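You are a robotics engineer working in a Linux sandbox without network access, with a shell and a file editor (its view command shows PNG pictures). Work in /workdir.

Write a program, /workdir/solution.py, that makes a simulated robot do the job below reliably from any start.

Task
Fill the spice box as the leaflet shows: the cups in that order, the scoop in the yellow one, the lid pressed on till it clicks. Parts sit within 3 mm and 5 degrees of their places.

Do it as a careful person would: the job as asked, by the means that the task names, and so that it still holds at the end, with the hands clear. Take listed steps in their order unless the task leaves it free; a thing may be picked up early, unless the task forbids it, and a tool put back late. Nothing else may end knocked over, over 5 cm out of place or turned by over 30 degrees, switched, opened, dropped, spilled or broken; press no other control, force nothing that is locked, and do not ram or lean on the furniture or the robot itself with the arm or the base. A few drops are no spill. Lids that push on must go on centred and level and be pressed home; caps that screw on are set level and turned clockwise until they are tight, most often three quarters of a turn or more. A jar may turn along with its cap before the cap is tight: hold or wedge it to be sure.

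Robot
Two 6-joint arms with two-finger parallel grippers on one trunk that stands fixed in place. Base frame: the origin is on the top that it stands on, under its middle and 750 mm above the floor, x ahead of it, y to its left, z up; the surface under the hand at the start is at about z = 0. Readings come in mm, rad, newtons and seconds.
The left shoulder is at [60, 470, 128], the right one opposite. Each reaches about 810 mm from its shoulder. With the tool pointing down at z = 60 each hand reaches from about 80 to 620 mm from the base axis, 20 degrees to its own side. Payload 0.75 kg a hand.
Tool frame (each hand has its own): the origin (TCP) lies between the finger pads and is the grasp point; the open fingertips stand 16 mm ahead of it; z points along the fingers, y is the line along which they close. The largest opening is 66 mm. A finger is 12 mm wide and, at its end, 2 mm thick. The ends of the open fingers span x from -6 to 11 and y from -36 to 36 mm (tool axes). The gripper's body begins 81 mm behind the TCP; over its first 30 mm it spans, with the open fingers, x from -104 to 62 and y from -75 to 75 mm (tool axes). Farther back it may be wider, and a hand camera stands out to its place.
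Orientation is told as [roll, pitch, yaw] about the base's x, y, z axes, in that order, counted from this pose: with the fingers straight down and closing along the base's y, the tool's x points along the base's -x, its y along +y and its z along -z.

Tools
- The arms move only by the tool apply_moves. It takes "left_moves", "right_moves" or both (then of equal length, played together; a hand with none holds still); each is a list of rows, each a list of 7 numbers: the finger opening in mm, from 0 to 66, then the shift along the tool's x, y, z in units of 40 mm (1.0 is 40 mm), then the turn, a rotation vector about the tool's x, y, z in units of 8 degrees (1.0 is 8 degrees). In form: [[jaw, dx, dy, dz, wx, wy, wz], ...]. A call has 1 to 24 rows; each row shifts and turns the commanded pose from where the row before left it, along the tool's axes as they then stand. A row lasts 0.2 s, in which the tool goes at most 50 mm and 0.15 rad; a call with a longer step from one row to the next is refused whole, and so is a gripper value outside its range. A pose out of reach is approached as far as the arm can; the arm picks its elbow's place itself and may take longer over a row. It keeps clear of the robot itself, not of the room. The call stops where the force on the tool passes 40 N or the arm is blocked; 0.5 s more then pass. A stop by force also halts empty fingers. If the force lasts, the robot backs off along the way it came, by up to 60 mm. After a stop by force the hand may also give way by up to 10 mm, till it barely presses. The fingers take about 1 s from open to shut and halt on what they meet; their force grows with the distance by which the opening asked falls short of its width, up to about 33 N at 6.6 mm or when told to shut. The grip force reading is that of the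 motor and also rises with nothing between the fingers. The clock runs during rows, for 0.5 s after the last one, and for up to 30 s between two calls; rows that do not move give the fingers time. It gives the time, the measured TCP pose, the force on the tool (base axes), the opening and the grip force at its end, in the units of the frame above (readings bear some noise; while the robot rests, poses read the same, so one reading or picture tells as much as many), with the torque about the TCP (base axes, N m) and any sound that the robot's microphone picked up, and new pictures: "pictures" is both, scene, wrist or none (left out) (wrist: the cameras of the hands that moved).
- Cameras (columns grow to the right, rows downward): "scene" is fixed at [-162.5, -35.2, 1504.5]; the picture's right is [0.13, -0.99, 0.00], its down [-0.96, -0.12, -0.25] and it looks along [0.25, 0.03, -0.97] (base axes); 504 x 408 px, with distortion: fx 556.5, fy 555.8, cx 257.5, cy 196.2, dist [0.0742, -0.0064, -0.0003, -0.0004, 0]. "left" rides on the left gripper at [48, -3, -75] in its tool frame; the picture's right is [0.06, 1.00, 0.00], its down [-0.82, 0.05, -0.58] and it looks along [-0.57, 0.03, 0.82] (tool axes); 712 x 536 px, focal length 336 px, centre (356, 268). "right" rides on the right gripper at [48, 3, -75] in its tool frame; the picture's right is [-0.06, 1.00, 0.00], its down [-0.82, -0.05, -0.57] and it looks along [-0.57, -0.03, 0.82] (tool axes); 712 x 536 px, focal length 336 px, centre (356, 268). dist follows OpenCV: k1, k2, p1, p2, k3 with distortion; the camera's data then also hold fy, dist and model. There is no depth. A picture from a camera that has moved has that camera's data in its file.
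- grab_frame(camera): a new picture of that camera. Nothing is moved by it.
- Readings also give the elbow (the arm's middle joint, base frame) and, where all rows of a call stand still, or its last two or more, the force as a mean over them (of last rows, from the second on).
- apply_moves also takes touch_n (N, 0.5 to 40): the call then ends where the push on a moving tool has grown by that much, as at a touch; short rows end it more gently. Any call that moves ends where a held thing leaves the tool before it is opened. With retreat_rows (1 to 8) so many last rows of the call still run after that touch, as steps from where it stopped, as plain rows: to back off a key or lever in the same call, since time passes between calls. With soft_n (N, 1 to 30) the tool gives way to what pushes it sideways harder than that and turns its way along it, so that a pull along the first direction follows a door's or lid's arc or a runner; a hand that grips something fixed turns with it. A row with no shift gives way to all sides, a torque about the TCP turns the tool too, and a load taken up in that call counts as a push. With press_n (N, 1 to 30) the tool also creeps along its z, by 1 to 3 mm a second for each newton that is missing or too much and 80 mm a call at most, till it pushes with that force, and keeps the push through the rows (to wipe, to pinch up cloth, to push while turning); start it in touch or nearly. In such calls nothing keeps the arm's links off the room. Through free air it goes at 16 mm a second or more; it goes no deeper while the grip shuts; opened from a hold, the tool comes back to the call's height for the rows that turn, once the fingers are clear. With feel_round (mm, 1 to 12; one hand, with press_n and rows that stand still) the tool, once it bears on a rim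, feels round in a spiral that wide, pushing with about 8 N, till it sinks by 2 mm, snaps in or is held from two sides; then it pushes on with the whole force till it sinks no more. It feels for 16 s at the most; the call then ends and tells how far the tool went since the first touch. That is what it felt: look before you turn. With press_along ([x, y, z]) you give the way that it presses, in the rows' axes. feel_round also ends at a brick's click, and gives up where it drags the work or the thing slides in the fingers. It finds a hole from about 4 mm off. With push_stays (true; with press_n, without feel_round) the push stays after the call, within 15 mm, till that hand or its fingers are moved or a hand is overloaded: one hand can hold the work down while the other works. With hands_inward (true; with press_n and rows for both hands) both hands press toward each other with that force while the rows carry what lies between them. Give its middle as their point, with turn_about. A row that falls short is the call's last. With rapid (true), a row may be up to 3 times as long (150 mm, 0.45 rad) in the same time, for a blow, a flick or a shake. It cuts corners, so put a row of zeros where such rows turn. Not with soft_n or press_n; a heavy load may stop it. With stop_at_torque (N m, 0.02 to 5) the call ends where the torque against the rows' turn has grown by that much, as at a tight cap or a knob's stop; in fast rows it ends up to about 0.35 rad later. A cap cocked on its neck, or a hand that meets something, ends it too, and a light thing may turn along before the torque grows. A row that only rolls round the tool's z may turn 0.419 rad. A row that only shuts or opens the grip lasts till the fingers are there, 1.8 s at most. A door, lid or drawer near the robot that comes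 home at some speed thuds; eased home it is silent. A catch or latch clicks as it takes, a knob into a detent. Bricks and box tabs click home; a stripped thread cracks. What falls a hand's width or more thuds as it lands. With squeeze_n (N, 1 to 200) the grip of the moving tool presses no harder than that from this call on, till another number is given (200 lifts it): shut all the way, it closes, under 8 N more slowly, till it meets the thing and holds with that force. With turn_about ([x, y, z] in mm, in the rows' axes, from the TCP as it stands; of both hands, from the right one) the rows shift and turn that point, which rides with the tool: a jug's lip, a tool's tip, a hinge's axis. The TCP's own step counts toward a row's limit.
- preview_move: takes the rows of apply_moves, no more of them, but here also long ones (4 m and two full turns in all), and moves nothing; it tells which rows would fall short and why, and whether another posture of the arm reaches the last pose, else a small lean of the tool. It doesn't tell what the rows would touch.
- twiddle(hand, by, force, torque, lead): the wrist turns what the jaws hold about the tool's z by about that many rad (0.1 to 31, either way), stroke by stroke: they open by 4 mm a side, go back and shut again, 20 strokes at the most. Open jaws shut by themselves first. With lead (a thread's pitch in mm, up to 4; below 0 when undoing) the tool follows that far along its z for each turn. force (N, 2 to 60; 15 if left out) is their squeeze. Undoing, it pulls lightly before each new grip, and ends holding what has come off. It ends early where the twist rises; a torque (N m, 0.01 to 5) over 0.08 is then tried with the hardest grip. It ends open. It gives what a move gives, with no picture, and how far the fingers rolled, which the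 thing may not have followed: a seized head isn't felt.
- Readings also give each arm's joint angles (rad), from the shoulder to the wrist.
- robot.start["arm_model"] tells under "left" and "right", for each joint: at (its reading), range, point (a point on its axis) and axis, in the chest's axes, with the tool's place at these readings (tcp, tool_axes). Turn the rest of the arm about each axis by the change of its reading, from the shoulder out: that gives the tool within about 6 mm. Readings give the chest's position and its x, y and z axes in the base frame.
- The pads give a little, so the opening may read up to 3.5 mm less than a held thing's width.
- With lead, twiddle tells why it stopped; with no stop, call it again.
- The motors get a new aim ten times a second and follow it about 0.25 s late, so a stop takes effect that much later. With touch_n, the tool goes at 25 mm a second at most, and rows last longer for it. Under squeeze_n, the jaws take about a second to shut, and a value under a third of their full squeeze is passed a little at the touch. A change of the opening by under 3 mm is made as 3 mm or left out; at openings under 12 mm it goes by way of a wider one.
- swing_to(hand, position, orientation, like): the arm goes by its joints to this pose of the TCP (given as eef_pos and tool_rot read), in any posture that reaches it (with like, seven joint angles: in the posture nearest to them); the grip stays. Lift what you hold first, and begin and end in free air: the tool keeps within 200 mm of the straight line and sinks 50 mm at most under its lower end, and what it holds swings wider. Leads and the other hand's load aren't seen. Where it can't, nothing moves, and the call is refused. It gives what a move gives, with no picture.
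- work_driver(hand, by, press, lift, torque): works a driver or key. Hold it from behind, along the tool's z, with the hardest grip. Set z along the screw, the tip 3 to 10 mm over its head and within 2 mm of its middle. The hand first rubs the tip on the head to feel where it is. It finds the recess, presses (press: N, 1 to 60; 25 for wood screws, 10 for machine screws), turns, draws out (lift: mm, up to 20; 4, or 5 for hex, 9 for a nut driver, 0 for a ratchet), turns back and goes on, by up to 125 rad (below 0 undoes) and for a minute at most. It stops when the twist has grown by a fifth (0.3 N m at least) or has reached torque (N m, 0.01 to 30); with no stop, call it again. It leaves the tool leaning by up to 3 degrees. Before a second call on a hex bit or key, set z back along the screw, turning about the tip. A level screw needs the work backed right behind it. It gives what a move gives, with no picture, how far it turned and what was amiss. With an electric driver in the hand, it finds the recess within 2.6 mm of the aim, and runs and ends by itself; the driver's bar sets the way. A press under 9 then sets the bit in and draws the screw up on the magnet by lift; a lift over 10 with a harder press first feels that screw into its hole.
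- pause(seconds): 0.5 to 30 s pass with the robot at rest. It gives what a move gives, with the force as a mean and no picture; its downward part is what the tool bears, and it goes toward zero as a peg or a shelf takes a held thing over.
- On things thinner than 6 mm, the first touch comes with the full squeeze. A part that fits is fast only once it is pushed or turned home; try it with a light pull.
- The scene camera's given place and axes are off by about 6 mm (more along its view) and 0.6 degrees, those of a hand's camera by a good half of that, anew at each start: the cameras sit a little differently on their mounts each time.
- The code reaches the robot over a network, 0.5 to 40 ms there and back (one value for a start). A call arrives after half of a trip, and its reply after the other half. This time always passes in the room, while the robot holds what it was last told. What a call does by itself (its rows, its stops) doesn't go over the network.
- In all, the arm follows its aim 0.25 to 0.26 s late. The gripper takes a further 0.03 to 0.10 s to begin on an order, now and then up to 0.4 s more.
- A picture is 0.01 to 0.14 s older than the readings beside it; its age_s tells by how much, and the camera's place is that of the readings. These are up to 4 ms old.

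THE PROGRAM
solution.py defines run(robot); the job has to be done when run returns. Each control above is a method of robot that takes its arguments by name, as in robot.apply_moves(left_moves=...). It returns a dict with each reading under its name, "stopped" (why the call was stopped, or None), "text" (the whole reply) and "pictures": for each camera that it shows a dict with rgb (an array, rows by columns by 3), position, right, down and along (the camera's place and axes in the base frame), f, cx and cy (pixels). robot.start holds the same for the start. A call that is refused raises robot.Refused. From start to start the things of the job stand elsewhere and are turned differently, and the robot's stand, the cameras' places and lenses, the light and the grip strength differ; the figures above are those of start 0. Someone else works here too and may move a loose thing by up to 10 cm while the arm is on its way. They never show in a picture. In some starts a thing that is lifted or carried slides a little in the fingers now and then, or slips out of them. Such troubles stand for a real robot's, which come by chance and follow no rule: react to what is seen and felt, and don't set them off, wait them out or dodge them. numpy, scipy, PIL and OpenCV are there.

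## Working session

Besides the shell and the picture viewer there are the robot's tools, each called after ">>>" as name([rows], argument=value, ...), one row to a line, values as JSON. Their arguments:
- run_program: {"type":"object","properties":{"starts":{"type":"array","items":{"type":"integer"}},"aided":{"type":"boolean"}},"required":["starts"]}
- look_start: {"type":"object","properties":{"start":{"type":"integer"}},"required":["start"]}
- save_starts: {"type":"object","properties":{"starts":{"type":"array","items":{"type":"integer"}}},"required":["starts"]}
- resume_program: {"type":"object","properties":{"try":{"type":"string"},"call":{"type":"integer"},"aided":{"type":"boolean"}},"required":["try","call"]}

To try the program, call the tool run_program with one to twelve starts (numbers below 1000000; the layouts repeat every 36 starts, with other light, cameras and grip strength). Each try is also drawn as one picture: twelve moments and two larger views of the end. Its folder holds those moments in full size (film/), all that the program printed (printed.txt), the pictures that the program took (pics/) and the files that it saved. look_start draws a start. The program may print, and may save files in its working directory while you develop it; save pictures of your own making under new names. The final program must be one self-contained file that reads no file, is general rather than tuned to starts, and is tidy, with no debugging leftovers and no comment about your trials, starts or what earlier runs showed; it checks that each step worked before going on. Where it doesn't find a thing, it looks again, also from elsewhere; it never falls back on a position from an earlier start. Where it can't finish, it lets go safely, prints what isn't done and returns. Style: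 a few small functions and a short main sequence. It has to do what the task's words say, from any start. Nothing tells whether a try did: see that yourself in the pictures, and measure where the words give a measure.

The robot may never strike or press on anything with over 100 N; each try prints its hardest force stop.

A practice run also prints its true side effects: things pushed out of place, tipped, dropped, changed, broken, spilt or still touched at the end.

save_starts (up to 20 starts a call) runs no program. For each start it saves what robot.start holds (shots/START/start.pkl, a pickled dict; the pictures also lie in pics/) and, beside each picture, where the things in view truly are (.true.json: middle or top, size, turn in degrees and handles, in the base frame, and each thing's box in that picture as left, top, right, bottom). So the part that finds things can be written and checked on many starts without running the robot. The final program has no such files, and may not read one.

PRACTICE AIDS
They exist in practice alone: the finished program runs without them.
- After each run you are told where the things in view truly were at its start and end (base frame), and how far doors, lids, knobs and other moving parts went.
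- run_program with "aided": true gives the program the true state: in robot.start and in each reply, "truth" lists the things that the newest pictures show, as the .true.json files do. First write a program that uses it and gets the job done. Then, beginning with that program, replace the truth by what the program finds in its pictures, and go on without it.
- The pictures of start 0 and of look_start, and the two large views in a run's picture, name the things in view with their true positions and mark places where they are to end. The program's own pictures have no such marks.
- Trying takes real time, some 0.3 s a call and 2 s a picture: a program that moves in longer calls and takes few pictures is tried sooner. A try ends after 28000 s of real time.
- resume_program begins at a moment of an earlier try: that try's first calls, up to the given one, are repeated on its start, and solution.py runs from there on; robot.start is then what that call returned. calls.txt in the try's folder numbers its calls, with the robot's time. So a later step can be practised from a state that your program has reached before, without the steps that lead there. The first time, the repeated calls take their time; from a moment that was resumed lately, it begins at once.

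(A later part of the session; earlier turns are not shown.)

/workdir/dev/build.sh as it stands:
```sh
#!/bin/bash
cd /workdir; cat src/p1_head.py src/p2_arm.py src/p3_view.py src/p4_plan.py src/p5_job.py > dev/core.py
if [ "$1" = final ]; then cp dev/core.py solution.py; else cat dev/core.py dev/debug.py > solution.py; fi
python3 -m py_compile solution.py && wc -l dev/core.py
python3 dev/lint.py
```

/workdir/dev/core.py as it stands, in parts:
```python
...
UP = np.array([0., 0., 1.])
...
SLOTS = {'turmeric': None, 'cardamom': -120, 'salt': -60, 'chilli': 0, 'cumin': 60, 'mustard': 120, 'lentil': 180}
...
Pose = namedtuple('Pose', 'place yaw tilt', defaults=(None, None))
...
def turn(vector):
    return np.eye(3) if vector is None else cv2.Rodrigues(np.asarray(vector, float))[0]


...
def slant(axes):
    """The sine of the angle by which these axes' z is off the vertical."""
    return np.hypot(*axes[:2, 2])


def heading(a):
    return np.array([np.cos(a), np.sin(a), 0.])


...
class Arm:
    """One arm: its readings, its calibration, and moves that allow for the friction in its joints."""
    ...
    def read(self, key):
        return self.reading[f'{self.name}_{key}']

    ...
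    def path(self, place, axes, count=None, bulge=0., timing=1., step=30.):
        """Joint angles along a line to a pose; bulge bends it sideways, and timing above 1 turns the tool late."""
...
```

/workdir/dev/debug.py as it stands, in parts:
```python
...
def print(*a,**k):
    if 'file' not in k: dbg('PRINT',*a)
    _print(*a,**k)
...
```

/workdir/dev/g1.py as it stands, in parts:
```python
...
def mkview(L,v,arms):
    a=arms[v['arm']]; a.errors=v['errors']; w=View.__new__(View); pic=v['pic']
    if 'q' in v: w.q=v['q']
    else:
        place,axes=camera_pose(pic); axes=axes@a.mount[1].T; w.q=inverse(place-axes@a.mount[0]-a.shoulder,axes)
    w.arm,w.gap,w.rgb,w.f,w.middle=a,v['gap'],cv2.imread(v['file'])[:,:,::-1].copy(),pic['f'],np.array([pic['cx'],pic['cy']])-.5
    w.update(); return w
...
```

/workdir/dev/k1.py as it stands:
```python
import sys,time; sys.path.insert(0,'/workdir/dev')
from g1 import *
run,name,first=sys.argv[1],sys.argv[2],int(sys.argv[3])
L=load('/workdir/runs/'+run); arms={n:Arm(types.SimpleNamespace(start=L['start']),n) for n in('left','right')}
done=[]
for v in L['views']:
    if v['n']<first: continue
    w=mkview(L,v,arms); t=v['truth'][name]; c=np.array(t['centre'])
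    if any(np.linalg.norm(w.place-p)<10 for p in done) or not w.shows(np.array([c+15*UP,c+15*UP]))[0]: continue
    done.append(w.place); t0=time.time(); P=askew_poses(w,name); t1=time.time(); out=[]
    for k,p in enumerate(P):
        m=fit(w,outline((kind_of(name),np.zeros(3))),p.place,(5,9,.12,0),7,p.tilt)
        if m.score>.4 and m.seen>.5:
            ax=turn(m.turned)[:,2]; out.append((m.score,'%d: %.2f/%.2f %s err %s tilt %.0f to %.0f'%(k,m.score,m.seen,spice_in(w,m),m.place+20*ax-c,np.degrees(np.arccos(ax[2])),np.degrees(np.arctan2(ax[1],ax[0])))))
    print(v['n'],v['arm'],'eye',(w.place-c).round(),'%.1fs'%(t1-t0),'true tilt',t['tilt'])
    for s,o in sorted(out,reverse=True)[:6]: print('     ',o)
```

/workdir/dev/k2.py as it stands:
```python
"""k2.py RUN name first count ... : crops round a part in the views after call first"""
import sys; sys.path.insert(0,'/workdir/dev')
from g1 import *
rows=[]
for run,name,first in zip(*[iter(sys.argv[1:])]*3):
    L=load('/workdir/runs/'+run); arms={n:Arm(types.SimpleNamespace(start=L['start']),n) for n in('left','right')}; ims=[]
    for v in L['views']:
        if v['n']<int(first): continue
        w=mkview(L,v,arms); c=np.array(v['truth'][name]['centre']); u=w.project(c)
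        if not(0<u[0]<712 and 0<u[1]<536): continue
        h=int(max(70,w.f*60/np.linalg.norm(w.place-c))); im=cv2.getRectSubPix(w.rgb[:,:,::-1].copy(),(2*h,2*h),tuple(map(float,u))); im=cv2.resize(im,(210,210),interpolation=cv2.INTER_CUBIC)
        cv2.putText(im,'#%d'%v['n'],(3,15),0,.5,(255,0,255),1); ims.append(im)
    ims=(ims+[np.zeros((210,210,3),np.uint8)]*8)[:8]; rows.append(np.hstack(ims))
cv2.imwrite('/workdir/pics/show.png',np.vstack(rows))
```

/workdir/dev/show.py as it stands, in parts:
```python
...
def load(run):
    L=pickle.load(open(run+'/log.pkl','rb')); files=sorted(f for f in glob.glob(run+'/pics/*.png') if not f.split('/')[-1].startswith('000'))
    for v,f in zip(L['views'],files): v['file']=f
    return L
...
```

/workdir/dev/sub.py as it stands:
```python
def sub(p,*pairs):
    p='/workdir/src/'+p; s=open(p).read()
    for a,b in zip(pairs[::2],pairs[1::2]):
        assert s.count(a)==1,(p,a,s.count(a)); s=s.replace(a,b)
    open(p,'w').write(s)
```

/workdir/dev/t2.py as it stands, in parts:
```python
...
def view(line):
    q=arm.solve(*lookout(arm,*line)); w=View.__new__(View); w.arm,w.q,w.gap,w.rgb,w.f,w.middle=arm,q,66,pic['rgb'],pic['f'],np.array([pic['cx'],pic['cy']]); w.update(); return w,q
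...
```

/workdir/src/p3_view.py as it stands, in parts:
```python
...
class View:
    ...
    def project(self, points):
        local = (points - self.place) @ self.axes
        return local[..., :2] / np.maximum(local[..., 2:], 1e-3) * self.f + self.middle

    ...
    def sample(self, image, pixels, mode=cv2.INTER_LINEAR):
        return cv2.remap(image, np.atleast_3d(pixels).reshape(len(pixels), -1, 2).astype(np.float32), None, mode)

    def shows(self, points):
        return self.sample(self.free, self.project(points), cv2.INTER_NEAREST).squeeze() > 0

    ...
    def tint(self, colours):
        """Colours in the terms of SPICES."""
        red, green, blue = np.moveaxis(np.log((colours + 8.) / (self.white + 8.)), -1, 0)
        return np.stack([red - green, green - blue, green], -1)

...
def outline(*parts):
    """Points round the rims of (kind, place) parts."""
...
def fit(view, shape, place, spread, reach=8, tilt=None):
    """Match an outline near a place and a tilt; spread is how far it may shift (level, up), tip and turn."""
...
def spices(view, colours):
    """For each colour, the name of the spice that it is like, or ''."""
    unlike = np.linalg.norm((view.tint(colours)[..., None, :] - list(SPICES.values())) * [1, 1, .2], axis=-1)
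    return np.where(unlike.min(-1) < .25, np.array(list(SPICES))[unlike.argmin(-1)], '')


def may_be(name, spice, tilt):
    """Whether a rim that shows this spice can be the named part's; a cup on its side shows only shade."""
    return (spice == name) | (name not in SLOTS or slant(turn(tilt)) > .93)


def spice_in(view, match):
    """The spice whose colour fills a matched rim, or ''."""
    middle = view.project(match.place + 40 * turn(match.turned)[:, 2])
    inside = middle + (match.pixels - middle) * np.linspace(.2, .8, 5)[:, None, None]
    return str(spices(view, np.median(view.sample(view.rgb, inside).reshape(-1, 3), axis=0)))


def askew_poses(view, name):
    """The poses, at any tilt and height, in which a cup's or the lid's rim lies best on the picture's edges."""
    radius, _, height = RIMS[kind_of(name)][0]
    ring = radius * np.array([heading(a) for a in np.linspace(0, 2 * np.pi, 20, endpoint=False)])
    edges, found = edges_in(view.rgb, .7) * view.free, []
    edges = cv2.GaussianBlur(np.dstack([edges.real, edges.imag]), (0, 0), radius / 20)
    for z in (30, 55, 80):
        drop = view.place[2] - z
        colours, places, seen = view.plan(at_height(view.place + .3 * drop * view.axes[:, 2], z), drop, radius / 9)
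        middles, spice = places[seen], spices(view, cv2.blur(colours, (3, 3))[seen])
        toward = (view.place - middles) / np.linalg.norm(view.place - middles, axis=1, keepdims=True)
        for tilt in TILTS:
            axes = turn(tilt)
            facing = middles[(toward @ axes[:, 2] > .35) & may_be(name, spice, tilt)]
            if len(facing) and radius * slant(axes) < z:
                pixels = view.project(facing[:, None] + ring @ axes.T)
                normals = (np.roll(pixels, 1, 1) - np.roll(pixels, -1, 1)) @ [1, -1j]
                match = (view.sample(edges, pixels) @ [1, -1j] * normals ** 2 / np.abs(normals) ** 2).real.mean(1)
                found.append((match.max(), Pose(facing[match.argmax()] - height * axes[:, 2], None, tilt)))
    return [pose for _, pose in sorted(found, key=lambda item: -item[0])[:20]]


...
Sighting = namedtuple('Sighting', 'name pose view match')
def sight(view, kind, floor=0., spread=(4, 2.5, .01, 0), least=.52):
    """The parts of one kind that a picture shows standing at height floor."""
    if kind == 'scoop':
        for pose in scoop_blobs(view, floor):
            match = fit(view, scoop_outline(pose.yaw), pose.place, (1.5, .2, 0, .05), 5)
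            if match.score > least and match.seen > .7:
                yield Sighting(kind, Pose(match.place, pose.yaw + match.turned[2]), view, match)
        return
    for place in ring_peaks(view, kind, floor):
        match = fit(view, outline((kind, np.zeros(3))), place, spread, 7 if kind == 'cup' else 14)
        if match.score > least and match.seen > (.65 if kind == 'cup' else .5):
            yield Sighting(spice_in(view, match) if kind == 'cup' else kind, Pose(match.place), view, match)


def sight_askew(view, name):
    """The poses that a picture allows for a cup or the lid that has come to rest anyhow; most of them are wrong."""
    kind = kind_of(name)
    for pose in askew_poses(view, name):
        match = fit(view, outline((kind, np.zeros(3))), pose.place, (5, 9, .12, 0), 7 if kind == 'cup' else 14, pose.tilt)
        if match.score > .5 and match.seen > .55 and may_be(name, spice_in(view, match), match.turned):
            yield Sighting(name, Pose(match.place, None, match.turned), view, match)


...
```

```bash
cd /workdir; dev/build.sh; grep -n "^DROP" dev/debug.py; python3 - <<'E'
import sys,types; sys.path.insert(0,'/workdir/dev')
from g1 import *
np.set_printoptions(precision=2)
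for run,name,first,axis in(('028_start122','turmeric',108,104),('028_start123','salt',258,None)):
    L=load('/workdir/runs/'+run); arms={n:Arm(types.SimpleNamespace(start=L['start']),n) for n in('left','right')}
    for v in L['views']:
        if v['n']<first: continue
        w=mkview(L,v,arms); t=v['truth'][name]; c=np.array(t['centre'])
        if not w.shows(np.array([c,c]))[0]: continue
        best=None
        for a in np.radians([axis] if axis else np.arange(0,360,10)):
            ax=heading(a); d=(w.place-c)/np.linalg.norm(w.place-c)
            if ax@d<.2: continue
            m=fit(w,outline(('cup',np.zeros(3))),c-20*ax,(2,2,.05,0),5,np.pi/2*np.cross(UP,ax))
            if m.pixels is not None and (best is None or m.score>best[0].score): best=m,a,ax@d
        if best:
            m,a,f=best; mid=w.project(m.place+40*turn(m.turned)[:,2]); inside=mid+(m.pixels-mid)*np.linspace(.2,.8,5)[:,None,None]
            print(run,v['n'],'facing %.2f score %.2f/%.2f axis %.0f'%(f,m.score,m.seen,np.degrees(a)),w.tint(np.median(w.sample(w.rgb,inside).reshape(-1,3),axis=0)),spice_in(w,m))
E
```

```text
1242 dev/core.py
78:DROP=.45
028_start122 117 facing 0.46 score 0.71/1.00 axis 104 [ 0.25  0.37 -1.29] cumin
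028_start122 121 facing 0.39 score 0.68/1.00 axis 104 [ 0.18  0.19 -1.04] cumin
028_start122 160 facing 0.59 score 0.60/1.00 axis 104 [ 0.37  0.71 -1.43] 
028_start122 170 facing 0.71 score 0.69/1.00 axis 104 [ 0.35  0.75 -1.6 ] 
028_start122 186 facing 0.66 score 0.67/1.00 axis 104 [ 0.4   0.67 -1.74] 
028_start123 268 facing 0.35 score 0.64/1.00 axis 250 [ 0.01 -0.02 -0.21] salt
028_start123 271 facing 0.20 score 0.23/1.00 axis 170 [ 0.01  0.   -0.48] salt
028_start123 274 facing 0.29 score 0.68/1.00 axis 250 [ 0.01  0.   -0.62] mustard
028_start123 278 facing 0.28 score 0.69/1.00 axis 250 [-0.   -0.02 -0.07] salt
028_start123 282 facing 0.22 score 0.21/1.00 axis 10 [-0.    0.02 -0.17] salt
028_start123 285 facing 0.55 score 0.30/1.00 axis 0 [-0.    0.01 -0.4 ] salt
028_start123 289 facing 0.25 score 0.78/1.00 axis 250 [-0.01  0.01 -0.25] salt
028_start123 292 facing 0.26 score 0.31/1.00 axis 350 [-0.01  0.02 -0.65] mustard
028_start123 295 facing 0.47 score 0.69/1.00 axis 260 [-0.02 -0.02 -0.62] mustard
028_start123 300 facing 0.60 score 0.39/1.00 axis 80 [-0.05 -0.05 -0.47] salt
028_start123 311 facing 0.27 score 0.68/1.00 axis 250 [-0.01  0.02 -0.48] salt
028_start123 315 facing 0.32 score 0.59/1.00 axis 250 [-0.01 -0.01 -0.57] mustard
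028_start123 321 facing 0.74 score 0.53/1.00 axis 80 [-0.02 -0.   -0.66] mustard
028_start123 326 facing 0.56 score 0.72/1.00 axis 250 [-0.03 -0.04 -0.52] salt
028_start123 353 facing 0.85 score 0.43/1.00 axis 80 [-0.01  0.   -0.57] mustard
```

```bash
cd /workdir; python3 - <<'E'
import sys,re; sys.path.insert(0,'/workdir/dev')
from sub import sub
s=open('src/p3_view.py').read()
a=s.index('def may_be('); b=s.index('def askew_poses(')
s=s[:a]+'''def may_be(view, name, colours, tilt):
    """Whether a rim filled with each of these colours can be the named part's; a cup on its side shows only shade."""
    shaded = (view.tint(colours)[..., 2] < -.45) & (slant(turn(tilt)) > .93)
    return (spices(view, colours) == name) | shaded | (name not in SLOTS)


def filling(view, match):
    """The colour inside a matched cup's rim."""
    middle = view.project(match.place + 40 * turn(match.turned)[:, 2])
    inside = middle + (match.pixels - middle) * np.linspace(.2, .8, 5)[:, None, None]
    return np.median(view.sample(view.rgb, inside).reshape(-1, 3), axis=0)


'''+s[b:]
s=s.replace("may_be(name, spice_in(view, match), match.turned)","may_be(view, name, filling(view, match), match.turned)")
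open('src/p3_view.py','w').write(s)
sub('p3_view.py',
"middles, spice = places[seen], spices(view, cv2.blur(colours, (3, 3))[seen])","middles, colours = places[seen], cv2.blur(colours, (3, 3))[seen]",
"may_be(name, spice, tilt)]","may_be(view, name, colours, tilt)]",
"""            yield Sighting(spice_in(view, match) if kind == 'cup' else kind, Pose(match.place), view, match)
""","""            name = str(spices(view, filling(view, match))) if kind == 'cup' else kind
            yield Sighting(name, Pose(match.place), view, match)
""","[:20]]","[:24]]")
E
dev/build.sh; sed -i 's/spice_in(w,m)/spices(w,filling(w,m))/' dev/k1.py
sed -i 's/if m.score>.4 and m.seen>.5:/if m.score>.4 and m.seen>.5 and np.linalg.norm(m.place+20*turn(m.turned)[:,2]-c)<12:/' dev/k1.py
(python3 dev/k1.py 028_start122 turmeric 108 > /tmp/a.txt &  python3 dev/k1.py 028_start123 salt 258 > /tmp/b.txt; wait); grep -A1 eye /tmp/a.txt | grep -v '^--'| head -40;  grep -A1 eye /tmp/b.txt | grep -v '^--'| head -44
```

```text
1244 dev/core.py
121 left eye [-188.  106.  310.] 3.4s true tilt 90
      0: 0.69/1.00 cumin err [ 2.7 -0.3 -3.1] tilt 90 to 104
130 right eye [-187. -131.  318.] 3.0s true tilt 90
160 left eye [-129.  206.  309.] 2.8s true tilt 90
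      0: 0.60/1.00  err [ 1.5 -0.4 -0.5] tilt 90 to 104
170 left eye [ -5. 331. 314.] 2.9s true tilt 90
      1: 0.70/1.00  err [ 1.6 -2.  -2.2] tilt 90 to 105
177 right eye [-121. -234.  318.] 3.2s true tilt 90
181 right eye [  -7. -357.  316.] 2.9s true tilt 90
      12: 0.40/1.00 salt err [ 2.4  4.6 -1.8] tilt 94 to -75
186 left eye [172. 390. 286.] 2.1s true tilt 90
192 right eye [ 170. -423.  294.] 2.2s true tilt 90
268 right eye [-13. -57. 155.] 1.6s true tilt 90
271 right eye [-64.  13. 318.] 8.2s true tilt 90
274 right eye [  37. -119.  319.] 8.7s true tilt 90
278 right eye [-117.  -59.  321.] 8.7s true tilt 90
282 right eye [ 60.  43. 295.] 6.0s true tilt 90
285 right eye [202. -70. 295.] 5.9s true tilt 90
289 right eye [  0. -90. 320.] 7.8s true tilt 90
292 right eye [ 78. -48. 317.] 7.7s true tilt 90
295 right eye [ 114. -210.  320.] 8.3s true tilt 90
      12: 0.71/1.00 mustard err [-1.4 -0.1  0.1] tilt 89 to -106
300 left eye [ 56. 217. 294.] 5.4s true tilt 90
      8: 0.42/1.00 salt err [ 0.9 -1.7 -2.5] tilt 90 to 78
311 right eye [ 179. -184.  320.] 8.6s true tilt 90
315 right eye [ 291. -273.  296.] 7.3s true tilt 90
321 left eye [200. 331. 295.] 6.0s true tilt 90
      0: 0.56/1.00 mustard err [5.4 6.7 8. ] tilt 95 to 80
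326 right eye [ 145. -351.  320.] 8.7s true tilt 90
      20: 0.73/1.00 salt err [-1.2  0.1  0.1] tilt 90 to -106
353 left eye [289. 533. 296.] 8.1s true tilt 90
```

```bash
cd /workdir; python3 - <<'E'
import sys,re; sys.path.insert(0,'/workdir/dev')
from sub import sub
sub('p3_view.py',"if match.score > .5 and match.seen > .55 and may_be","if match.score > .57 and match.seen > .55 and may_be")
E
dev/build.sh; cat > dev/drops.sh <<'E'
#!/bin/bash
for d in /workdir/runs/$1_start*; do echo "== $(basename $d)"; grep -E "DROP|^ *[0-9]+ #[0-9]+ +search |END|PRINT" $d/out.txt | grep -v "test drop" | sed "s/'name': '[a-z ]*', //; s/'size': [^]]*], //; s/, 'foot_top_z.*//; s/  */ /g; s/ 0\. *\]/]/g" | cut -c1-190; done
E
chmod +x dev/drops.sh
```

```text
1244 dev/core.py
```

>>> run_program(starts=[122,124,115,125,126,127], aided=true)

```text
start 122: the program ran to its end; ended at 849 s after 530 calls; force stops 0; side effects: none; picture: runs/029_start122/film.png
truly, at the start (base frame, mm): turmeric cup middle [398.0, -348.0, 20.0], turned 180.0 degrees; chilli cup middle [275.0, 312.0, 20.0], turned -178.0 degrees; salt cup middle [116.0, -59.0, 20.0], turned -6.0 degrees; cardamom cup middle [225.0, -126.0, 20.0], turned -169.0 degrees; lentil cup middle [432.0, 252.0, 20.0], turned -19.0 degrees; mustard cup middle [159.0, 124.0, 20.0], turned -12.0 degrees; cumin cup middle [252.0, 202.0, 20.0], turned 84.0 degrees; spice scoop middle [147.0, -252.0, 5.0], turned 6.0 degrees; spice box lid middle [385.0, -210.0, 18.0], turned -90.0 degrees; spice box middle [310.0, 25.0, 23.0], turned -90.0 degrees; spice box leaflet middle [584.0, 25.0, 133.0], turned -90.0 degrees; stew tin middle [361.0, -500.0, 23.0], turned -90.0 degrees; rice tin middle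 [231.0, -490.0, 23.0], turned -90.0 degrees; tiffin lid middle [483.0, -555.0, 18.0], turned -90.0 degrees
truly, at the end (base frame, mm): turmeric cup middle [312.0, 27.0, 24.0], turned 164.0 degrees; chilli cup middle [369.0, 27.0, 24.0], turned 26.0 degrees; salt cup middle [342.0, -22.0, 24.0], turned 33.0 degrees; cardamom cup middle [284.0, -22.0, 24.0], turned 153.0 degrees; lentil cup middle [254.0, 29.0, 24.0], turned 161.0 degrees; mustard cup middle [283.0, 77.0, 24.0], turned 12.0 degrees; cumin cup middle [341.0, 77.0, 24.0], turned 33.0 degrees; spice scoop middle [312.0, 28.0, 36.0], turned -90.0 degrees; spice box lid middle [312.0, 28.0, 52.0], turned 15.0 degrees; pan lid middle [570.0, 485.0, 106.0], turned -94.0 degrees; stew tin middle [361.0, -500.0, 23.0], turned -90.0 degrees; clear tub middle [570.0, 485.0, 50.0], turned -94.0 degrees; tiffin lid middle [483.0, -555.0, 18.0], turned -90.0 degrees; rice tin middle [231.0, -490.0, 23.0], turned -90.0 degrees; dal tin middle [376.0, -630.0, 23.0], turned -90.0 degrees
cardamom: test drop
chilli: test drop
scoop: test drop
scoop: the fingers are blocked over the scoop

start 124: the program ran to its end; ended at 820 s after 508 calls; force stops 0; side effects: none; picture: runs/029_start124/film.png
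truly, at the start (base frame, mm): turmeric cup middle [25.0, -148.0, 20.0], turned 113.0 degrees; chilli cup middle [262.0, 278.0, 20.0], turned 45.0 degrees; salt cup middle [146.0, -131.0, 20.0], turned -147.0 degrees; cardamom cup middle [257.0, 138.0, 20.0], turned -107.0 degrees; lentil cup middle [368.0, 175.0, 20.0], turned -31.0 degrees; mustard cup middle [128.0, 266.0, 20.0], turned -160.0 degrees; cumin cup middle [133.0, 135.0, 20.0], turned 72.0 degrees; spice scoop middle [400.0, -427.0, 5.0], turned 64.0 degrees; spice box lid middle [333.0, -236.0, 18.0], turned -170.0 degrees; spice box middle [311.0, -25.0, 23.0], turned -90.0 degrees; spice box leaflet middle [564.0, -10.0, 133.0], turned -88.0 degrees; stew tin middle [361.0, -550.0, 23.0], turned -90.0 degrees; rice tin middle [231.0, -540.0, 23.0], turned -90.0 degrees
truly, at the end (base frame, mm): turmeric cup middle [311.0, -26.0, 24.0], turned 67.0 degrees; chilli cup middle [367.0, -27.0, 24.0], turned -96.0 degrees; salt cup middle [339.0, -76.0, 24.0], turned -39.0 degrees; cardamom cup middle [283.0, -75.0, 24.0], turned 75.0 degrees; lentil cup middle [253.0, -26.0, 24.0], turned 14.0 degrees; mustard cup middle [283.0, 25.0, 24.0], turned -154.0 degrees; cumin cup middle [339.0, 24.0, 24.0], turned 36.0 degrees; spice scoop middle [311.0, -27.0, 36.0], turned -90.0 degrees; spice box lid middle [310.0, -26.0, 52.0], turned 171.0 degrees; pan lid middle [570.0, 435.0, 106.0], turned -94.0 degrees; stew tin middle [361.0, -550.0, 23.0], turned -90.0 degrees; clear tub middle [570.0, 435.0, 50.0], turned -94.0 degrees; rice tin middle [231.0, -540.0, 23.0], turned -90.0 degrees; tiffin lid middle [483.0, -605.0, 18.0], turned -90.0 degrees; dal tin middle [376.0, -680.0, 23.0], turned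 -90.0 degrees; tiffin carrier middle [237.0, -680.0, 70.0], turned -90.0 degrees
cardamom: test drop
salt: test drop
lid: test drop

start 115: the program ran to its end; ended at 968 s after 638 calls; force stops 0; side effects: none; picture: runs/029_start115/film.png
truly, at the start (base frame, mm): turmeric cup middle [115.0, -197.0, 20.0], turned -109.0 degrees; chilli cup middle [137.0, 12.0, 20.0], turned 110.0 degrees; salt cup middle [179.0, -327.0, 20.0], turned 128.0 degrees; cardamom cup middle [115.0, 121.0, 20.0], turned -37.0 degrees; lentil cup middle [331.0, 148.0, 20.0], turned -172.0 degrees; mustard cup middle [154.0, 292.0, 20.0], turned -30.0 degrees; cumin cup middle [327.0, 338.0, 20.0], turned 116.0 degrees; spice scoop middle [272.0, -443.0, 5.0], turned -132.0 degrees; spice box lid middle [357.0, -236.0, 18.0], turned -92.0 degrees; spice box middle [311.0, -25.0, 23.0], turned -90.0 degrees; spice box leaflet middle [586.0, 28.0, 133.0], turned -90.0 degrees; rice tin middle [231.0, -540.0, 23.0], turned -90.0 degrees; pan lid middle [570.0, 435.0, 106.0], turned -94.0 degrees; stew tin middle [361.0, -550.0, 23.0], turned -90.0 degrees; clear tub middle [570.0, 435.0, 50.0], turned -94.0 degrees
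truly, at the end (base frame, mm): turmeric cup middle [307.0, -9.0, 24.0], turned -125.0 degrees; chilli cup middle [137.0, 12.0, 20.0], turned 110.0 degrees; salt cup middle [339.0, -74.0, 24.0], turned 169.0 degrees; cardamom cup middle [275.0, -71.0, 24.0], turned -79.0 degrees; lentil cup middle [331.0, 148.0, 20.0], turned -172.0 degrees; mustard cup middle [154.0, 292.0, 20.0], turned -30.0 degrees; cumin cup middle [327.0, 338.0, 20.0], turned 116.0 degrees; spice scoop middle [272.0, -443.0, 5.0], turned -132.0 degrees; spice box lid middle [357.0, -236.0, 18.0], turned -92.0 degrees; pan lid middle [570.0, 435.0, 106.0], turned -94.0 degrees; stew tin middle [361.0, -550.0, 23.0], turned -90.0 degrees; clear tub middle [570.0, 435.0, 50.0], turned -94.0 degrees; rice tin middle [231.0, -540.0, 23.0], turned -90.0 degrees; tiffin lid middle [483.0, -605.0, 18.0], turned -90.0 degrees; dal tin middle [376.0, -680.0, 23.0], turned -90.0 degrees; tiffin carrier middle [237.0, -680.0, 70.0], turned -90.0 degrees
cardamom: test drop
salt: test drop
salt: the salt is not in its place
salt: the fingers are blocked over the turmeric
salt: the fingers are blocked over the turmeric
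salt: the fingers are blocked over the turmeric
salt: the fingers are blocked over the turmeric
salt: the fingers are blocked over the turmeric
Stopped: the salt could not be put in its place. Not done: salt, chilli, cumin, mustard, lentil, scoop, lid.

start 125: the program ran to its end; ended at 622 s after 244 calls; force stops 0; side effects: none; picture: runs/029_start125/film.png
truly, at the start (base frame, mm): turmeric cup middle [297.0, -240.0, 20.0], turned 16.0 degrees; chilli cup middle [107.0, 141.0, 20.0], turned -172.0 degrees; salt cup middle [137.0, -34.0, 20.0], turned -124.0 degrees; cardamom cup middle [203.0, 141.0, 20.0], turned 53.0 degrees; lentil cup middle [377.0, 141.0, 20.0], turned -84.0 degrees; mustard cup middle [115.0, 235.0, 20.0], turned 155.0 degrees; cumin cup middle [283.0, 252.0, 20.0], turned 15.0 degrees; spice scoop middle [459.0, -176.0, 5.0], turned 138.0 degrees; spice box lid middle [529.0, -350.0, 18.0], turned 118.0 degrees; spice box leaflet middle [529.0, 88.0, 133.0], turned -93.0 degrees; spice box middle [311.0, -25.0, 23.0], turned -90.0 degrees; pan lid middle [570.0, 435.0, 106.0], turned -94.0 degrees; rice tin middle [231.0, -540.0, 23.0], turned -90.0 degrees; clear tub middle [570.0, 435.0, 50.0], turned -94.0 degrees; stew tin middle [361.0, -550.0, 23.0], turned -90.0 degrees
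truly, at the end (base frame, mm): turmeric cup middle [293.0, -198.0, 20.0], turned -44.0 degrees; chilli cup middle [107.0, 141.0, 20.0], turned -172.0 degrees; salt cup middle [137.0, -34.0, 20.0], turned -124.0 degrees; cardamom cup middle [203.0, 141.0, 20.0], turned 53.0 degrees; lentil cup middle [377.0, 141.0, 20.0], turned -84.0 degrees; mustard cup middle [115.0, 235.0, 20.0], turned 155.0 degrees; cumin cup middle [283.0, 252.0, 20.0], turned 15.0 degrees; spice scoop middle [459.0, -176.0, 5.0], turned 138.0 degrees; spice box lid middle [529.0, -350.0, 18.0], turned 118.0 degrees; pan lid middle [570.0, 435.0, 106.0], turned -94.0 degrees; stew tin middle [361.0, -550.0, 23.0], turned -90.0 degrees; clear tub middle [570.0, 435.0, 50.0], turned -94.0 degrees; tiffin lid middle [483.0, -605.0, 18.0], turned -90.0 degrees; rice tin middle [231.0, -540.0, 23.0], turned -90.0 degrees; dal tin middle [376.0, -680.0, 23.0], turned -90.0 degrees; tiffin carrier middle [237.0, -680.0, 70.0], turned -90.0 degrees
turmeric: test drop
Stopped: the turmeric is nowhere to be seen. Not done: turmeric, cardamom, salt, chilli, cumin, mustard, lentil, scoop, lid.

start 126: the program ran to its end; ended at 1245 s after 729 calls; force stops 0; side effects: none; picture: runs/029_start126/film.png
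truly, at the start (base frame, mm): turmeric cup middle [167.0, -171.0, 20.0], turned -37.0 degrees; chilli cup middle [382.0, 223.0, 20.0], turned -9.0 degrees; salt cup middle [153.0, 127.0, 20.0], turned 20.0 degrees; cardamom cup middle [275.0, 284.0, 20.0], turned 85.0 degrees; lentil cup middle [25.0, 189.0, 20.0], turned -142.0 degrees; mustard cup middle [342.0, 402.0, 20.0], turned -128.0 degrees; cumin cup middle [437.0, 360.0, 20.0], turned 144.0 degrees; spice scoop middle [493.0, -261.0, 5.0], turned -132.0 degrees; spice box lid middle [318.0, -145.0, 18.0], turned -90.0 degrees; spice box middle [310.0, 75.0, 23.0], turned -90.0 degrees; spice box leaflet middle [584.0, 75.0, 133.0], turned -90.0 degrees
truly, at the end (base frame, mm): turmeric cup middle [311.0, 75.0, 24.0], turned 76.0 degrees; chilli cup middle [369.0, 75.0, 24.0], turned -149.0 degrees; salt cup middle [340.0, 26.0, 24.0], turned 44.0 degrees; cardamom cup middle [282.0, 26.0, 24.0], turned -91.0 degrees; lentil cup middle [252.0, 75.0, 24.0], turned -51.0 degrees; mustard cup middle [282.0, 125.0, 24.0], turned -165.0 degrees; cumin cup middle [340.0, 124.0, 24.0], turned -162.0 degrees; spice scoop middle [323.0, 66.0, 43.0], turned -99.0 degrees; spice box lid middle [318.0, -145.0, 18.0], turned -90.0 degrees; stew tin middle [361.0, -450.0, 23.0], turned -90.0 degrees; pan lid middle [570.0, 535.0, 106.0], turned -94.0 degrees; tiffin lid middle [483.0, -505.0, 18.0], turned -90.0 degrees; dal tin middle [376.0, -580.0, 23.0], turned -90.0 degrees; rice tin middle [231.0, -440.0, 23.0], turned -90.0 degrees; clear tub middle [570.0, 535.0, 50.0], turned -94.0 degrees; tiffin carrier middle [237.0, -580.0, 70.0], turned -90.0 degrees
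turmeric: test drop
cardamom: test drop
scoop: test drop
Stopped: the scoop could not be put in its place. Not done: scoop, lid.

start 127: the program ran to its end; ended at 961 s after 366 calls; force stops 0; side effects: none; picture: runs/029_start127/film.png
truly, at the start (base frame, mm): turmeric cup middle [263.0, -270.0, 20.0], turned 45.0 degrees; chilli cup middle [330.0, 334.0, 20.0], turned 112.0 degrees; salt cup middle [215.0, -178.0, 20.0], turned -94.0 degrees; cardamom cup middle [125.0, 16.0, 20.0], turned 160.0 degrees; lentil cup middle [367.0, 201.0, 20.0], turned 116.0 degrees; mustard cup middle [179.0, 257.0, 20.0], turned 20.0 degrees; cumin cup middle [156.0, 125.0, 20.0], turned -152.0 degrees; spice scoop middle [180.0, -342.0, 5.0], turned -94.0 degrees; spice box lid middle [434.0, -383.0, 18.0], turned 84.0 degrees; spice box middle [310.0, -25.0, 23.0], turned -90.0 degrees; spice box leaflet middle [541.0, 42.0, 133.0], turned -93.0 degrees; rice tin middle [231.0, -540.0, 23.0], turned -90.0 degrees; stew tin middle [361.0, -550.0, 23.0], turned -90.0 degrees
truly, at the end (base frame, mm): turmeric cup middle [310.0, -25.0, 24.0], turned 40.0 degrees; chilli cup middle [330.0, 334.0, 20.0], turned 112.0 degrees; salt cup middle [372.0, -198.0, 20.0], turned 70.0 degrees; cardamom cup middle [281.0, -74.0, 24.0], turned -121.0 degrees; lentil cup middle [367.0, 201.0, 20.0], turned 116.0 degrees; mustard cup middle [179.0, 257.0, 20.0], turned 20.0 degrees; cumin cup middle [156.0, 125.0, 20.0], turned -152.0 degrees; spice scoop middle [180.0, -342.0, 5.0], turned -94.0 degrees; spice box lid middle [434.0, -383.0, 18.0], turned 84.0 degrees; pan lid middle [570.0, 435.0, 106.0], turned -94.0 degrees; stew tin middle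 [361.0, -550.0, 23.0], turned -90.0 degrees; clear tub middle [570.0, 435.0, 50.0], turned -94.0 degrees; rice tin middle [231.0, -540.0, 23.0], turned -90.0 degrees; tiffin lid middle [483.0, -605.0, 18.0], turned -90.0 degrees; dal tin middle [376.0, -680.0, 23.0], turned -90.0 degrees; tiffin carrier middle [237.0, -680.0, 70.0], turned -90.0 degrees
turmeric: test drop
turmeric: stopped in row 9 (right hand): the held thing left the tool; the commanded pose is now the measured one
cardamom: test drop
salt: test drop
Stopped: the salt is nowhere to be seen. Not done: salt, chilli, cumin, mustard, lentil, scoop, lid.
```

```bash
cd /workdir; dev/drops.sh 029
```

```text
== 029_start115
 263 #142 DROP cardamom with 112 to go at 32 mm/s
 292 #155 search cardamom [264.9 10.3 4. ] None TRUE {'centre': [266.0, 10.0, 24.0], 'yaw': -14.0, 'tilt': 0
 369 #208 DROP salt with 93 to go at 62 mm/s
 382 #215 search salt [ 260.6 -141.3] None TRUE {'centre': [262.0, -142.0, 20.0], 'yaw': -147.0, 'tilt': 0
 458 #262 PRINT salt: the salt is not in its place
 471 #268 search salt [328.8 -55.3 26.6] [33. 26. -1.] TRUE {'centre': [335.0, -66.0, 35.0], 'yaw': 70.0, 'tilt': 35
 592 #340 PRINT salt: the fingers are blocked over the turmeric
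 615 #355 PRINT salt: the fingers are blocked over the turmeric
 639 #370 PRINT salt: the fingers are blocked over the turmeric
 672 #390 PRINT salt: the fingers are blocked over the turmeric
 692 #408 PRINT salt: the fingers are blocked over the turmeric
 960 #636 PRINT Stopped: the salt could not be put in its place. Not done: salt, chilli, cumin, mustard, lentil, scoop, lid.
 968 #638 END turm[-4. 15.] card[-7.4 2.6] salt[-0.6 -0.4]
== 029_start122
 275 #155 DROP cardamom with 221 to go at 128 mm/s
 288 #163 search cardamom [ 167.6 -176.1] None TRUE {'centre': [164.0, -176.0, 20.0], 'yaw': 158.0, 'tilt': 0
 400 #243 DROP chilli with 118 to go at 51 mm/s
 419 #251 search chilli [367.9 146.] None TRUE {'centre': [366.0, 145.0, 20.0], 'yaw': 92.0, 'tilt': 0
 666 #417 DROP scoop with 78 to go at 111 mm/s
 680 #425 search scoop [252.8 -55.5] None TRUE {'centre': [249.0, -56.0, 5.0], 'yaw': -25.0, 'tilt': 0
 705 #438 PRINT scoop: the fingers are blocked over the scoop
 850 #530 END turm[ 0. -1.] card[ 0.6 -0.4] salt[ 1.4 -0.4] chil[-0.2 -1.] cumi[ 0.4 -0.6] must[-0.4 -0.6] lent[-0.8 1.] scoo[0. 0.] yaw -90 lid[0. 0.]
== 029_start124
 265 #140 DROP cardamom with 150 to go at 36 mm/s
 276 #147 search cardamom [197. 38.7] None TRUE {'centre': [186.0, 40.0, 20.0], 'yaw': -25.0, 'tilt': 0
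 312 #162 search cardamom [218.6 126.5] None TRUE {'centre': [208.0, 128.0, 20.0], 'yaw': -24.0, 'tilt': 0
 384 #208 DROP salt with 102 to go at 113 mm/s
 395 #215 search salt [ 233.8 -120.7] None TRUE {'centre': [222.0, -120.0, 20.0], 'yaw': -108.0, 'tilt': 0
 714 #439 DROP lid with 79 to go at 128 mm/s
 731 #449 search lid [326.2 -80.1 40.2] [11. 1.] TRUE {'centre': [315.0, -83.0, 58.0], 'yaw': -159.0, 'tilt': 10
 820 #508 END turm[1. 0.] card[1.6 0.6] salt[ 0.4 -0.4] chil[-0.2 -1.] cumi[0.4 0.4] must[1.6 1.4] lent[ 0.2 -0.] scoo[ 1. -1.] yaw -90 lid[0. 0.]
== 029_start125
 214 #106 DROP turmeric with 79 to go at 129 mm/s
 613 #243 PRINT Stopped: the turmeric is nowhere to be seen. Not done: turmeric, cardamom, salt, chilli, cumin, mustard, lentil, scoop, lid.
 622 #244 END 
== 029_start126
 214 #106 DROP turmeric with 107 to go at 85 mm/s
 246 #120 search turmeric [185.8 21.3] None TRUE {'centre': [187.0, 18.0, 20.0], 'yaw': -29.0, 'tilt': 0
 310 #162 DROP cardamom with 233 to go at 76 mm/s
 329 #172 search cardamom [218.8 325.] None TRUE {'centre': [222.0, 323.0, 20.0], 'yaw': 20.0, 'tilt': 0
 662 #402 DROP scoop with 9 to go at 33 mm/s
 736 #442 search scoop [329.9 68.3 31. ] None TRUE {'centre': [323.0, 66.0, 43.0], 'yaw': -99.0, 'tilt': 27
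 760 #453 search scoop [329.1 67.7 31. ] None TRUE {'centre': [323.0, 66.0, 43.0], 'yaw': -99.0, 'tilt': 27
 779 #463 search scoop [328.9 68. 31. ] None TRUE {'centre': [323.0, 66.0, 43.0], 'yaw': -99.0, 'tilt': 27
 824 #491 search scoop [316. 66.6 31. ] None TRUE {'centre': [323.0, 66.0, 43.0], 'yaw': -99.0, 'tilt': 27
 888 #527 search scoop [329.2 67.9 31. ] None TRUE {'centre': [323.0, 66.0, 43.0], 'yaw': -99.0, 'tilt': 27
 939 #556 search scoop [316.2 66.9 31. ] None TRUE {'centre': [323.0, 66.0, 43.0], 'yaw': -99.0, 'tilt': 27
 962 #569 search scoop [329.6 67.9 31. ] None TRUE {'centre': [323.0, 66.0, 43.0], 'yaw': -99.0, 'tilt': 27
1006 #597 search scoop [316.1 67.3 31. ] None TRUE {'centre': [323.0, 66.0, 43.0], 'yaw': -99.0, 'tilt': 27
1071 #633 search scoop [329.6 68.1 31. ] None TRUE {'centre': [323.0, 66.0, 43.0], 'yaw': -99.0, 'tilt': 27
1121 #662 search scoop [316. 67.2 31. ] None TRUE {'centre': [323.0, 66.0, 43.0], 'yaw': -99.0, 'tilt': 27
1185 #698 search scoop [329.8 68.2 31. ] None TRUE {'centre': [323.0, 66.0, 43.0], 'yaw': -99.0, 'tilt': 27
1237 #727 search scoop [316.2 67.2 31. ] None TRUE {'centre': [323.0, 66.0, 43.0], 'yaw': -99.0, 'tilt': 27
1237 #727 PRINT Stopped: the scoop could not be put in its place. Not done: scoop, lid.
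1245 #729 END turm[0. 0.] card[-0.4 0.6] salt[0.4 0.6] chil[0.8 0.] cumi[ 0.4 -0.6] must[-0.4 0.4] lent[-1.8 -0.] scoo[12. -9. 7.]t27 yaw -99
== 029_start127
 218 #111 DROP turmeric with 219 to go at 127 mm/s
 231 #119 search turmeric [ 330.5 -221.8] None TRUE {'centre': [333.0, -222.0, 20.0], 'yaw': 46.0, 'tilt': 0
 254 #132 PRINT turmeric: stopped in row 9 (right hand): the held thing left the tool; the commanded pose is now the measured one
 265 #139 search turmeric [ 306.9 -217.4] None TRUE {'centre': [309.0, -218.0, 20.0], 'yaw': 25.0, 'tilt': 0
 328 #184 DROP cardamom with 36 to go at 98 mm/s
 343 #192 search cardamom [200.7 -78.2] None TRUE {'centre': [204.0, -78.0, 20.0], 'yaw': -160.0, 'tilt': 0
 402 #234 DROP salt with 31 to go at 84 mm/s
 947 #365 PRINT Stopped: the salt is nowhere to be seen. Not done: salt, chilli, cumin, mustard, lentil, scoop, lid.
 961 #366 END turm[0. 0.] card[-0.4 0.6]
```

```bash
cd /workdir; python3 dev/k2.py 029_start125 turmeric 108 029_start127 salt 236 029_start126 scoop 404 029_start115 turmeric 255; awk '/#155 +search/,/#345/' runs/029_start115/out.txt | grep -E "plan|glide|inspect|TRUE|PRINT|nudge|search" | cut -c1-170 | head -50
```

```text
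 292 #155   search cardamom [264.9  10.3   4. ] None TRUE {'name': 'cardamom cup', 'centre': [266.0, 10.0, 24.0], 'size': [56.0, 56.0, 40.0], 'yaw': -14.0, 'tilt': 0, 'fo
 292 #155   plan cardamom cost 4.8 right lean 0 flip 0 roll 0 yaws [135.  69.] from [265.  10.   4.] to [281. -73.   4.]
 316 #168    glide True miss [-0.1  0.2 -0.2] tilt [ 0.2  0.4 -0.5]
 340 #186   glide True miss [ 0.2  0.5 -1.8] tilt [-0.4 -0.   0. ]
 346 #191   glide True miss [ 0.3  0.3 -0.2] tilt [-0.4  0.   0. ]
 352 #196   inspect turm[0.  0.6] card[0.8 0.5] 
           TRUE turm[11. -8.  0.] card[0.6 0.6 0. ]
 352 #196   plan salt cost 2.2 right lean 12 flip 0 roll 0 yaws [ 15. 129.] from [ 178. -326.    0.] to [339. -74.   4.]
 365 #206    glide True miss [ 0.1  0.3 -0.5] tilt [-0.2 -0.1  0.9]
 374 #209   PRINT salt: test drop
 375 #210   > search salt
 382 #215   search salt [ 260.6 -141.3    0. ] None TRUE {'name': 'salt cup', 'centre': [262.0, -142.0, 20.0], 'size': [56.0, 56.0, 40.0], 'yaw': -147.0, 'tilt': 0, 'foot
 382 #215   plan salt cost 3.0 right lean 0 flip 0 roll 0 yaws [270. 129.] from [ 261. -141.    0.] to [339. -74.   4.]
 410 #227    glide True miss [ 0.2  0.1 -0.2] tilt [ 0.1 -0.1  0.1]
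 440 #247   glide True miss [-0.3  0.4  1.5] tilt [ 0.2  0.3 -0.9]
 452 #257   glide True miss [1.1 1.6 2.8] tilt [ 0.7 -0.3  0.2]
 458 #262   PRINT salt: the salt is not in its place
 458 #262   > search salt
 471 #268   search salt [328.8 -55.3  26.6] [33. 26. -1.] TRUE {'name': 'salt cup', 'centre': [335.0, -66.0, 35.0], 'size': [56.0, 56.0, 40.0], 'yaw': 70.0, 'tilt': 35, '
 471 #268   plan salt cost 11.1 right lean 36 flip 0 roll 0 yaws [135. 150.] from [329. -55.  27.] to [ 193. -140.    0.]
 514 #284    glide True miss [-0.3 -0.5  0.8] tilt [-0.3  0.1 -0.2]
 526 #291    glide False miss [ 2.1  2.8 14.8] tilt [1.  0.2 0. ]
 528 #292   plan salt cost 0.1 right lean 0 flip 0 roll 0 yaws [ 60. 129.] from [ 193. -140.    0.] to [338. -74.   4.]
 537 #297   plan salt cost 0.1 right lean 0 flip 0 roll 0 yaws [ 60. 129.] from [ 208. -140.    0.] to [338. -74.   4.]
 551 #309    glide True miss [-0.4 -0.2  1. ] tilt [-0.3  0.9  0.1]
 564 #318   glide True miss [ 0.   0.1 -0.3] tilt [ 0.1  0.1 -0.2]
 570 #323   glide True miss [-0.6 -0.5 -0.3] tilt [-0.1  0.1 -0.3]
 576 #328   inspect turm[-5.  10.1] card[-6.5  2.7] salt[-0.4 -0.1] 
           TRUE turm[-5. 11.  0.] card[-6.4  3.6  0. ] salt[-0.6  0.6  0. ]
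 576 #328   > nudge turmeric
 582 #331     inspect turm[-4.9 10.4] card[-6.8  3.1] salt[-0.7  0.1] 
           TRUE turm[-5. 11.  0.] card[-6.4  3.6  0. ] salt[-0.6  0.6  0. ]
 585 #334     inspect turm[-5.1 10.5] card[-7.   3.2] salt[-0.9  0.2] 
           TRUE turm[-5. 11.  0.] card[-6.4  3.6  0. ] salt[-0.6  0.6  0. ]
 592 #340     glide False miss [1.1 0.6 6.2] tilt [-0.2 -0.6  0.2]
 592 #340   PRINT salt: the fingers are blocked over the turmeric
 592 #340   > nudge turmeric
 605 #346     inspect turm[-4.1 11.3] card[-6.4  3.2] salt[-0.4  0.2] 
           TRUE turm[-5. 12.  0.] card[-7.4  3.6  0. ] salt[-1.6  0.6  0. ]
 608 #349     inspect turm[-4.2 11.1] card[-6.5  3.2] salt[-0.6  0.2] 
           TRUE turm[-5. 12.  0.] card[-7.4  3.6  0. ] salt[-1.6  0.6  0. ]
 615 #355     glide False miss [0.8 1.3 5.7] tilt [0.3 1.1 0.2]
 615 #355   PRINT salt: the fingers are blocked over the turmeric
 615 #355   > nudge turmeric
 629 #361     inspect turm[-4.  11.6] card[-7.   2.9] salt[-0.9 -0.2] 
           TRUE turm[-4. 11.  0.] card[-7.4  2.6  0. ] salt[-0.6 -0.4  0. ]
 632 #364     inspect turm[-3.9 11.6] card[-6.8  2.9] salt[-0.9 -0.2] 
           TRUE turm[-4. 11.  0.] card[-7.4  2.6  0. ] salt[-0.6 -0.4  0. ]
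 639 #370     glide False miss [0.6 0.5 5.6] tilt [-0.4 -0.5  0.4]
 639 #370   PRINT salt: the fingers are blocked over the turmeric
```

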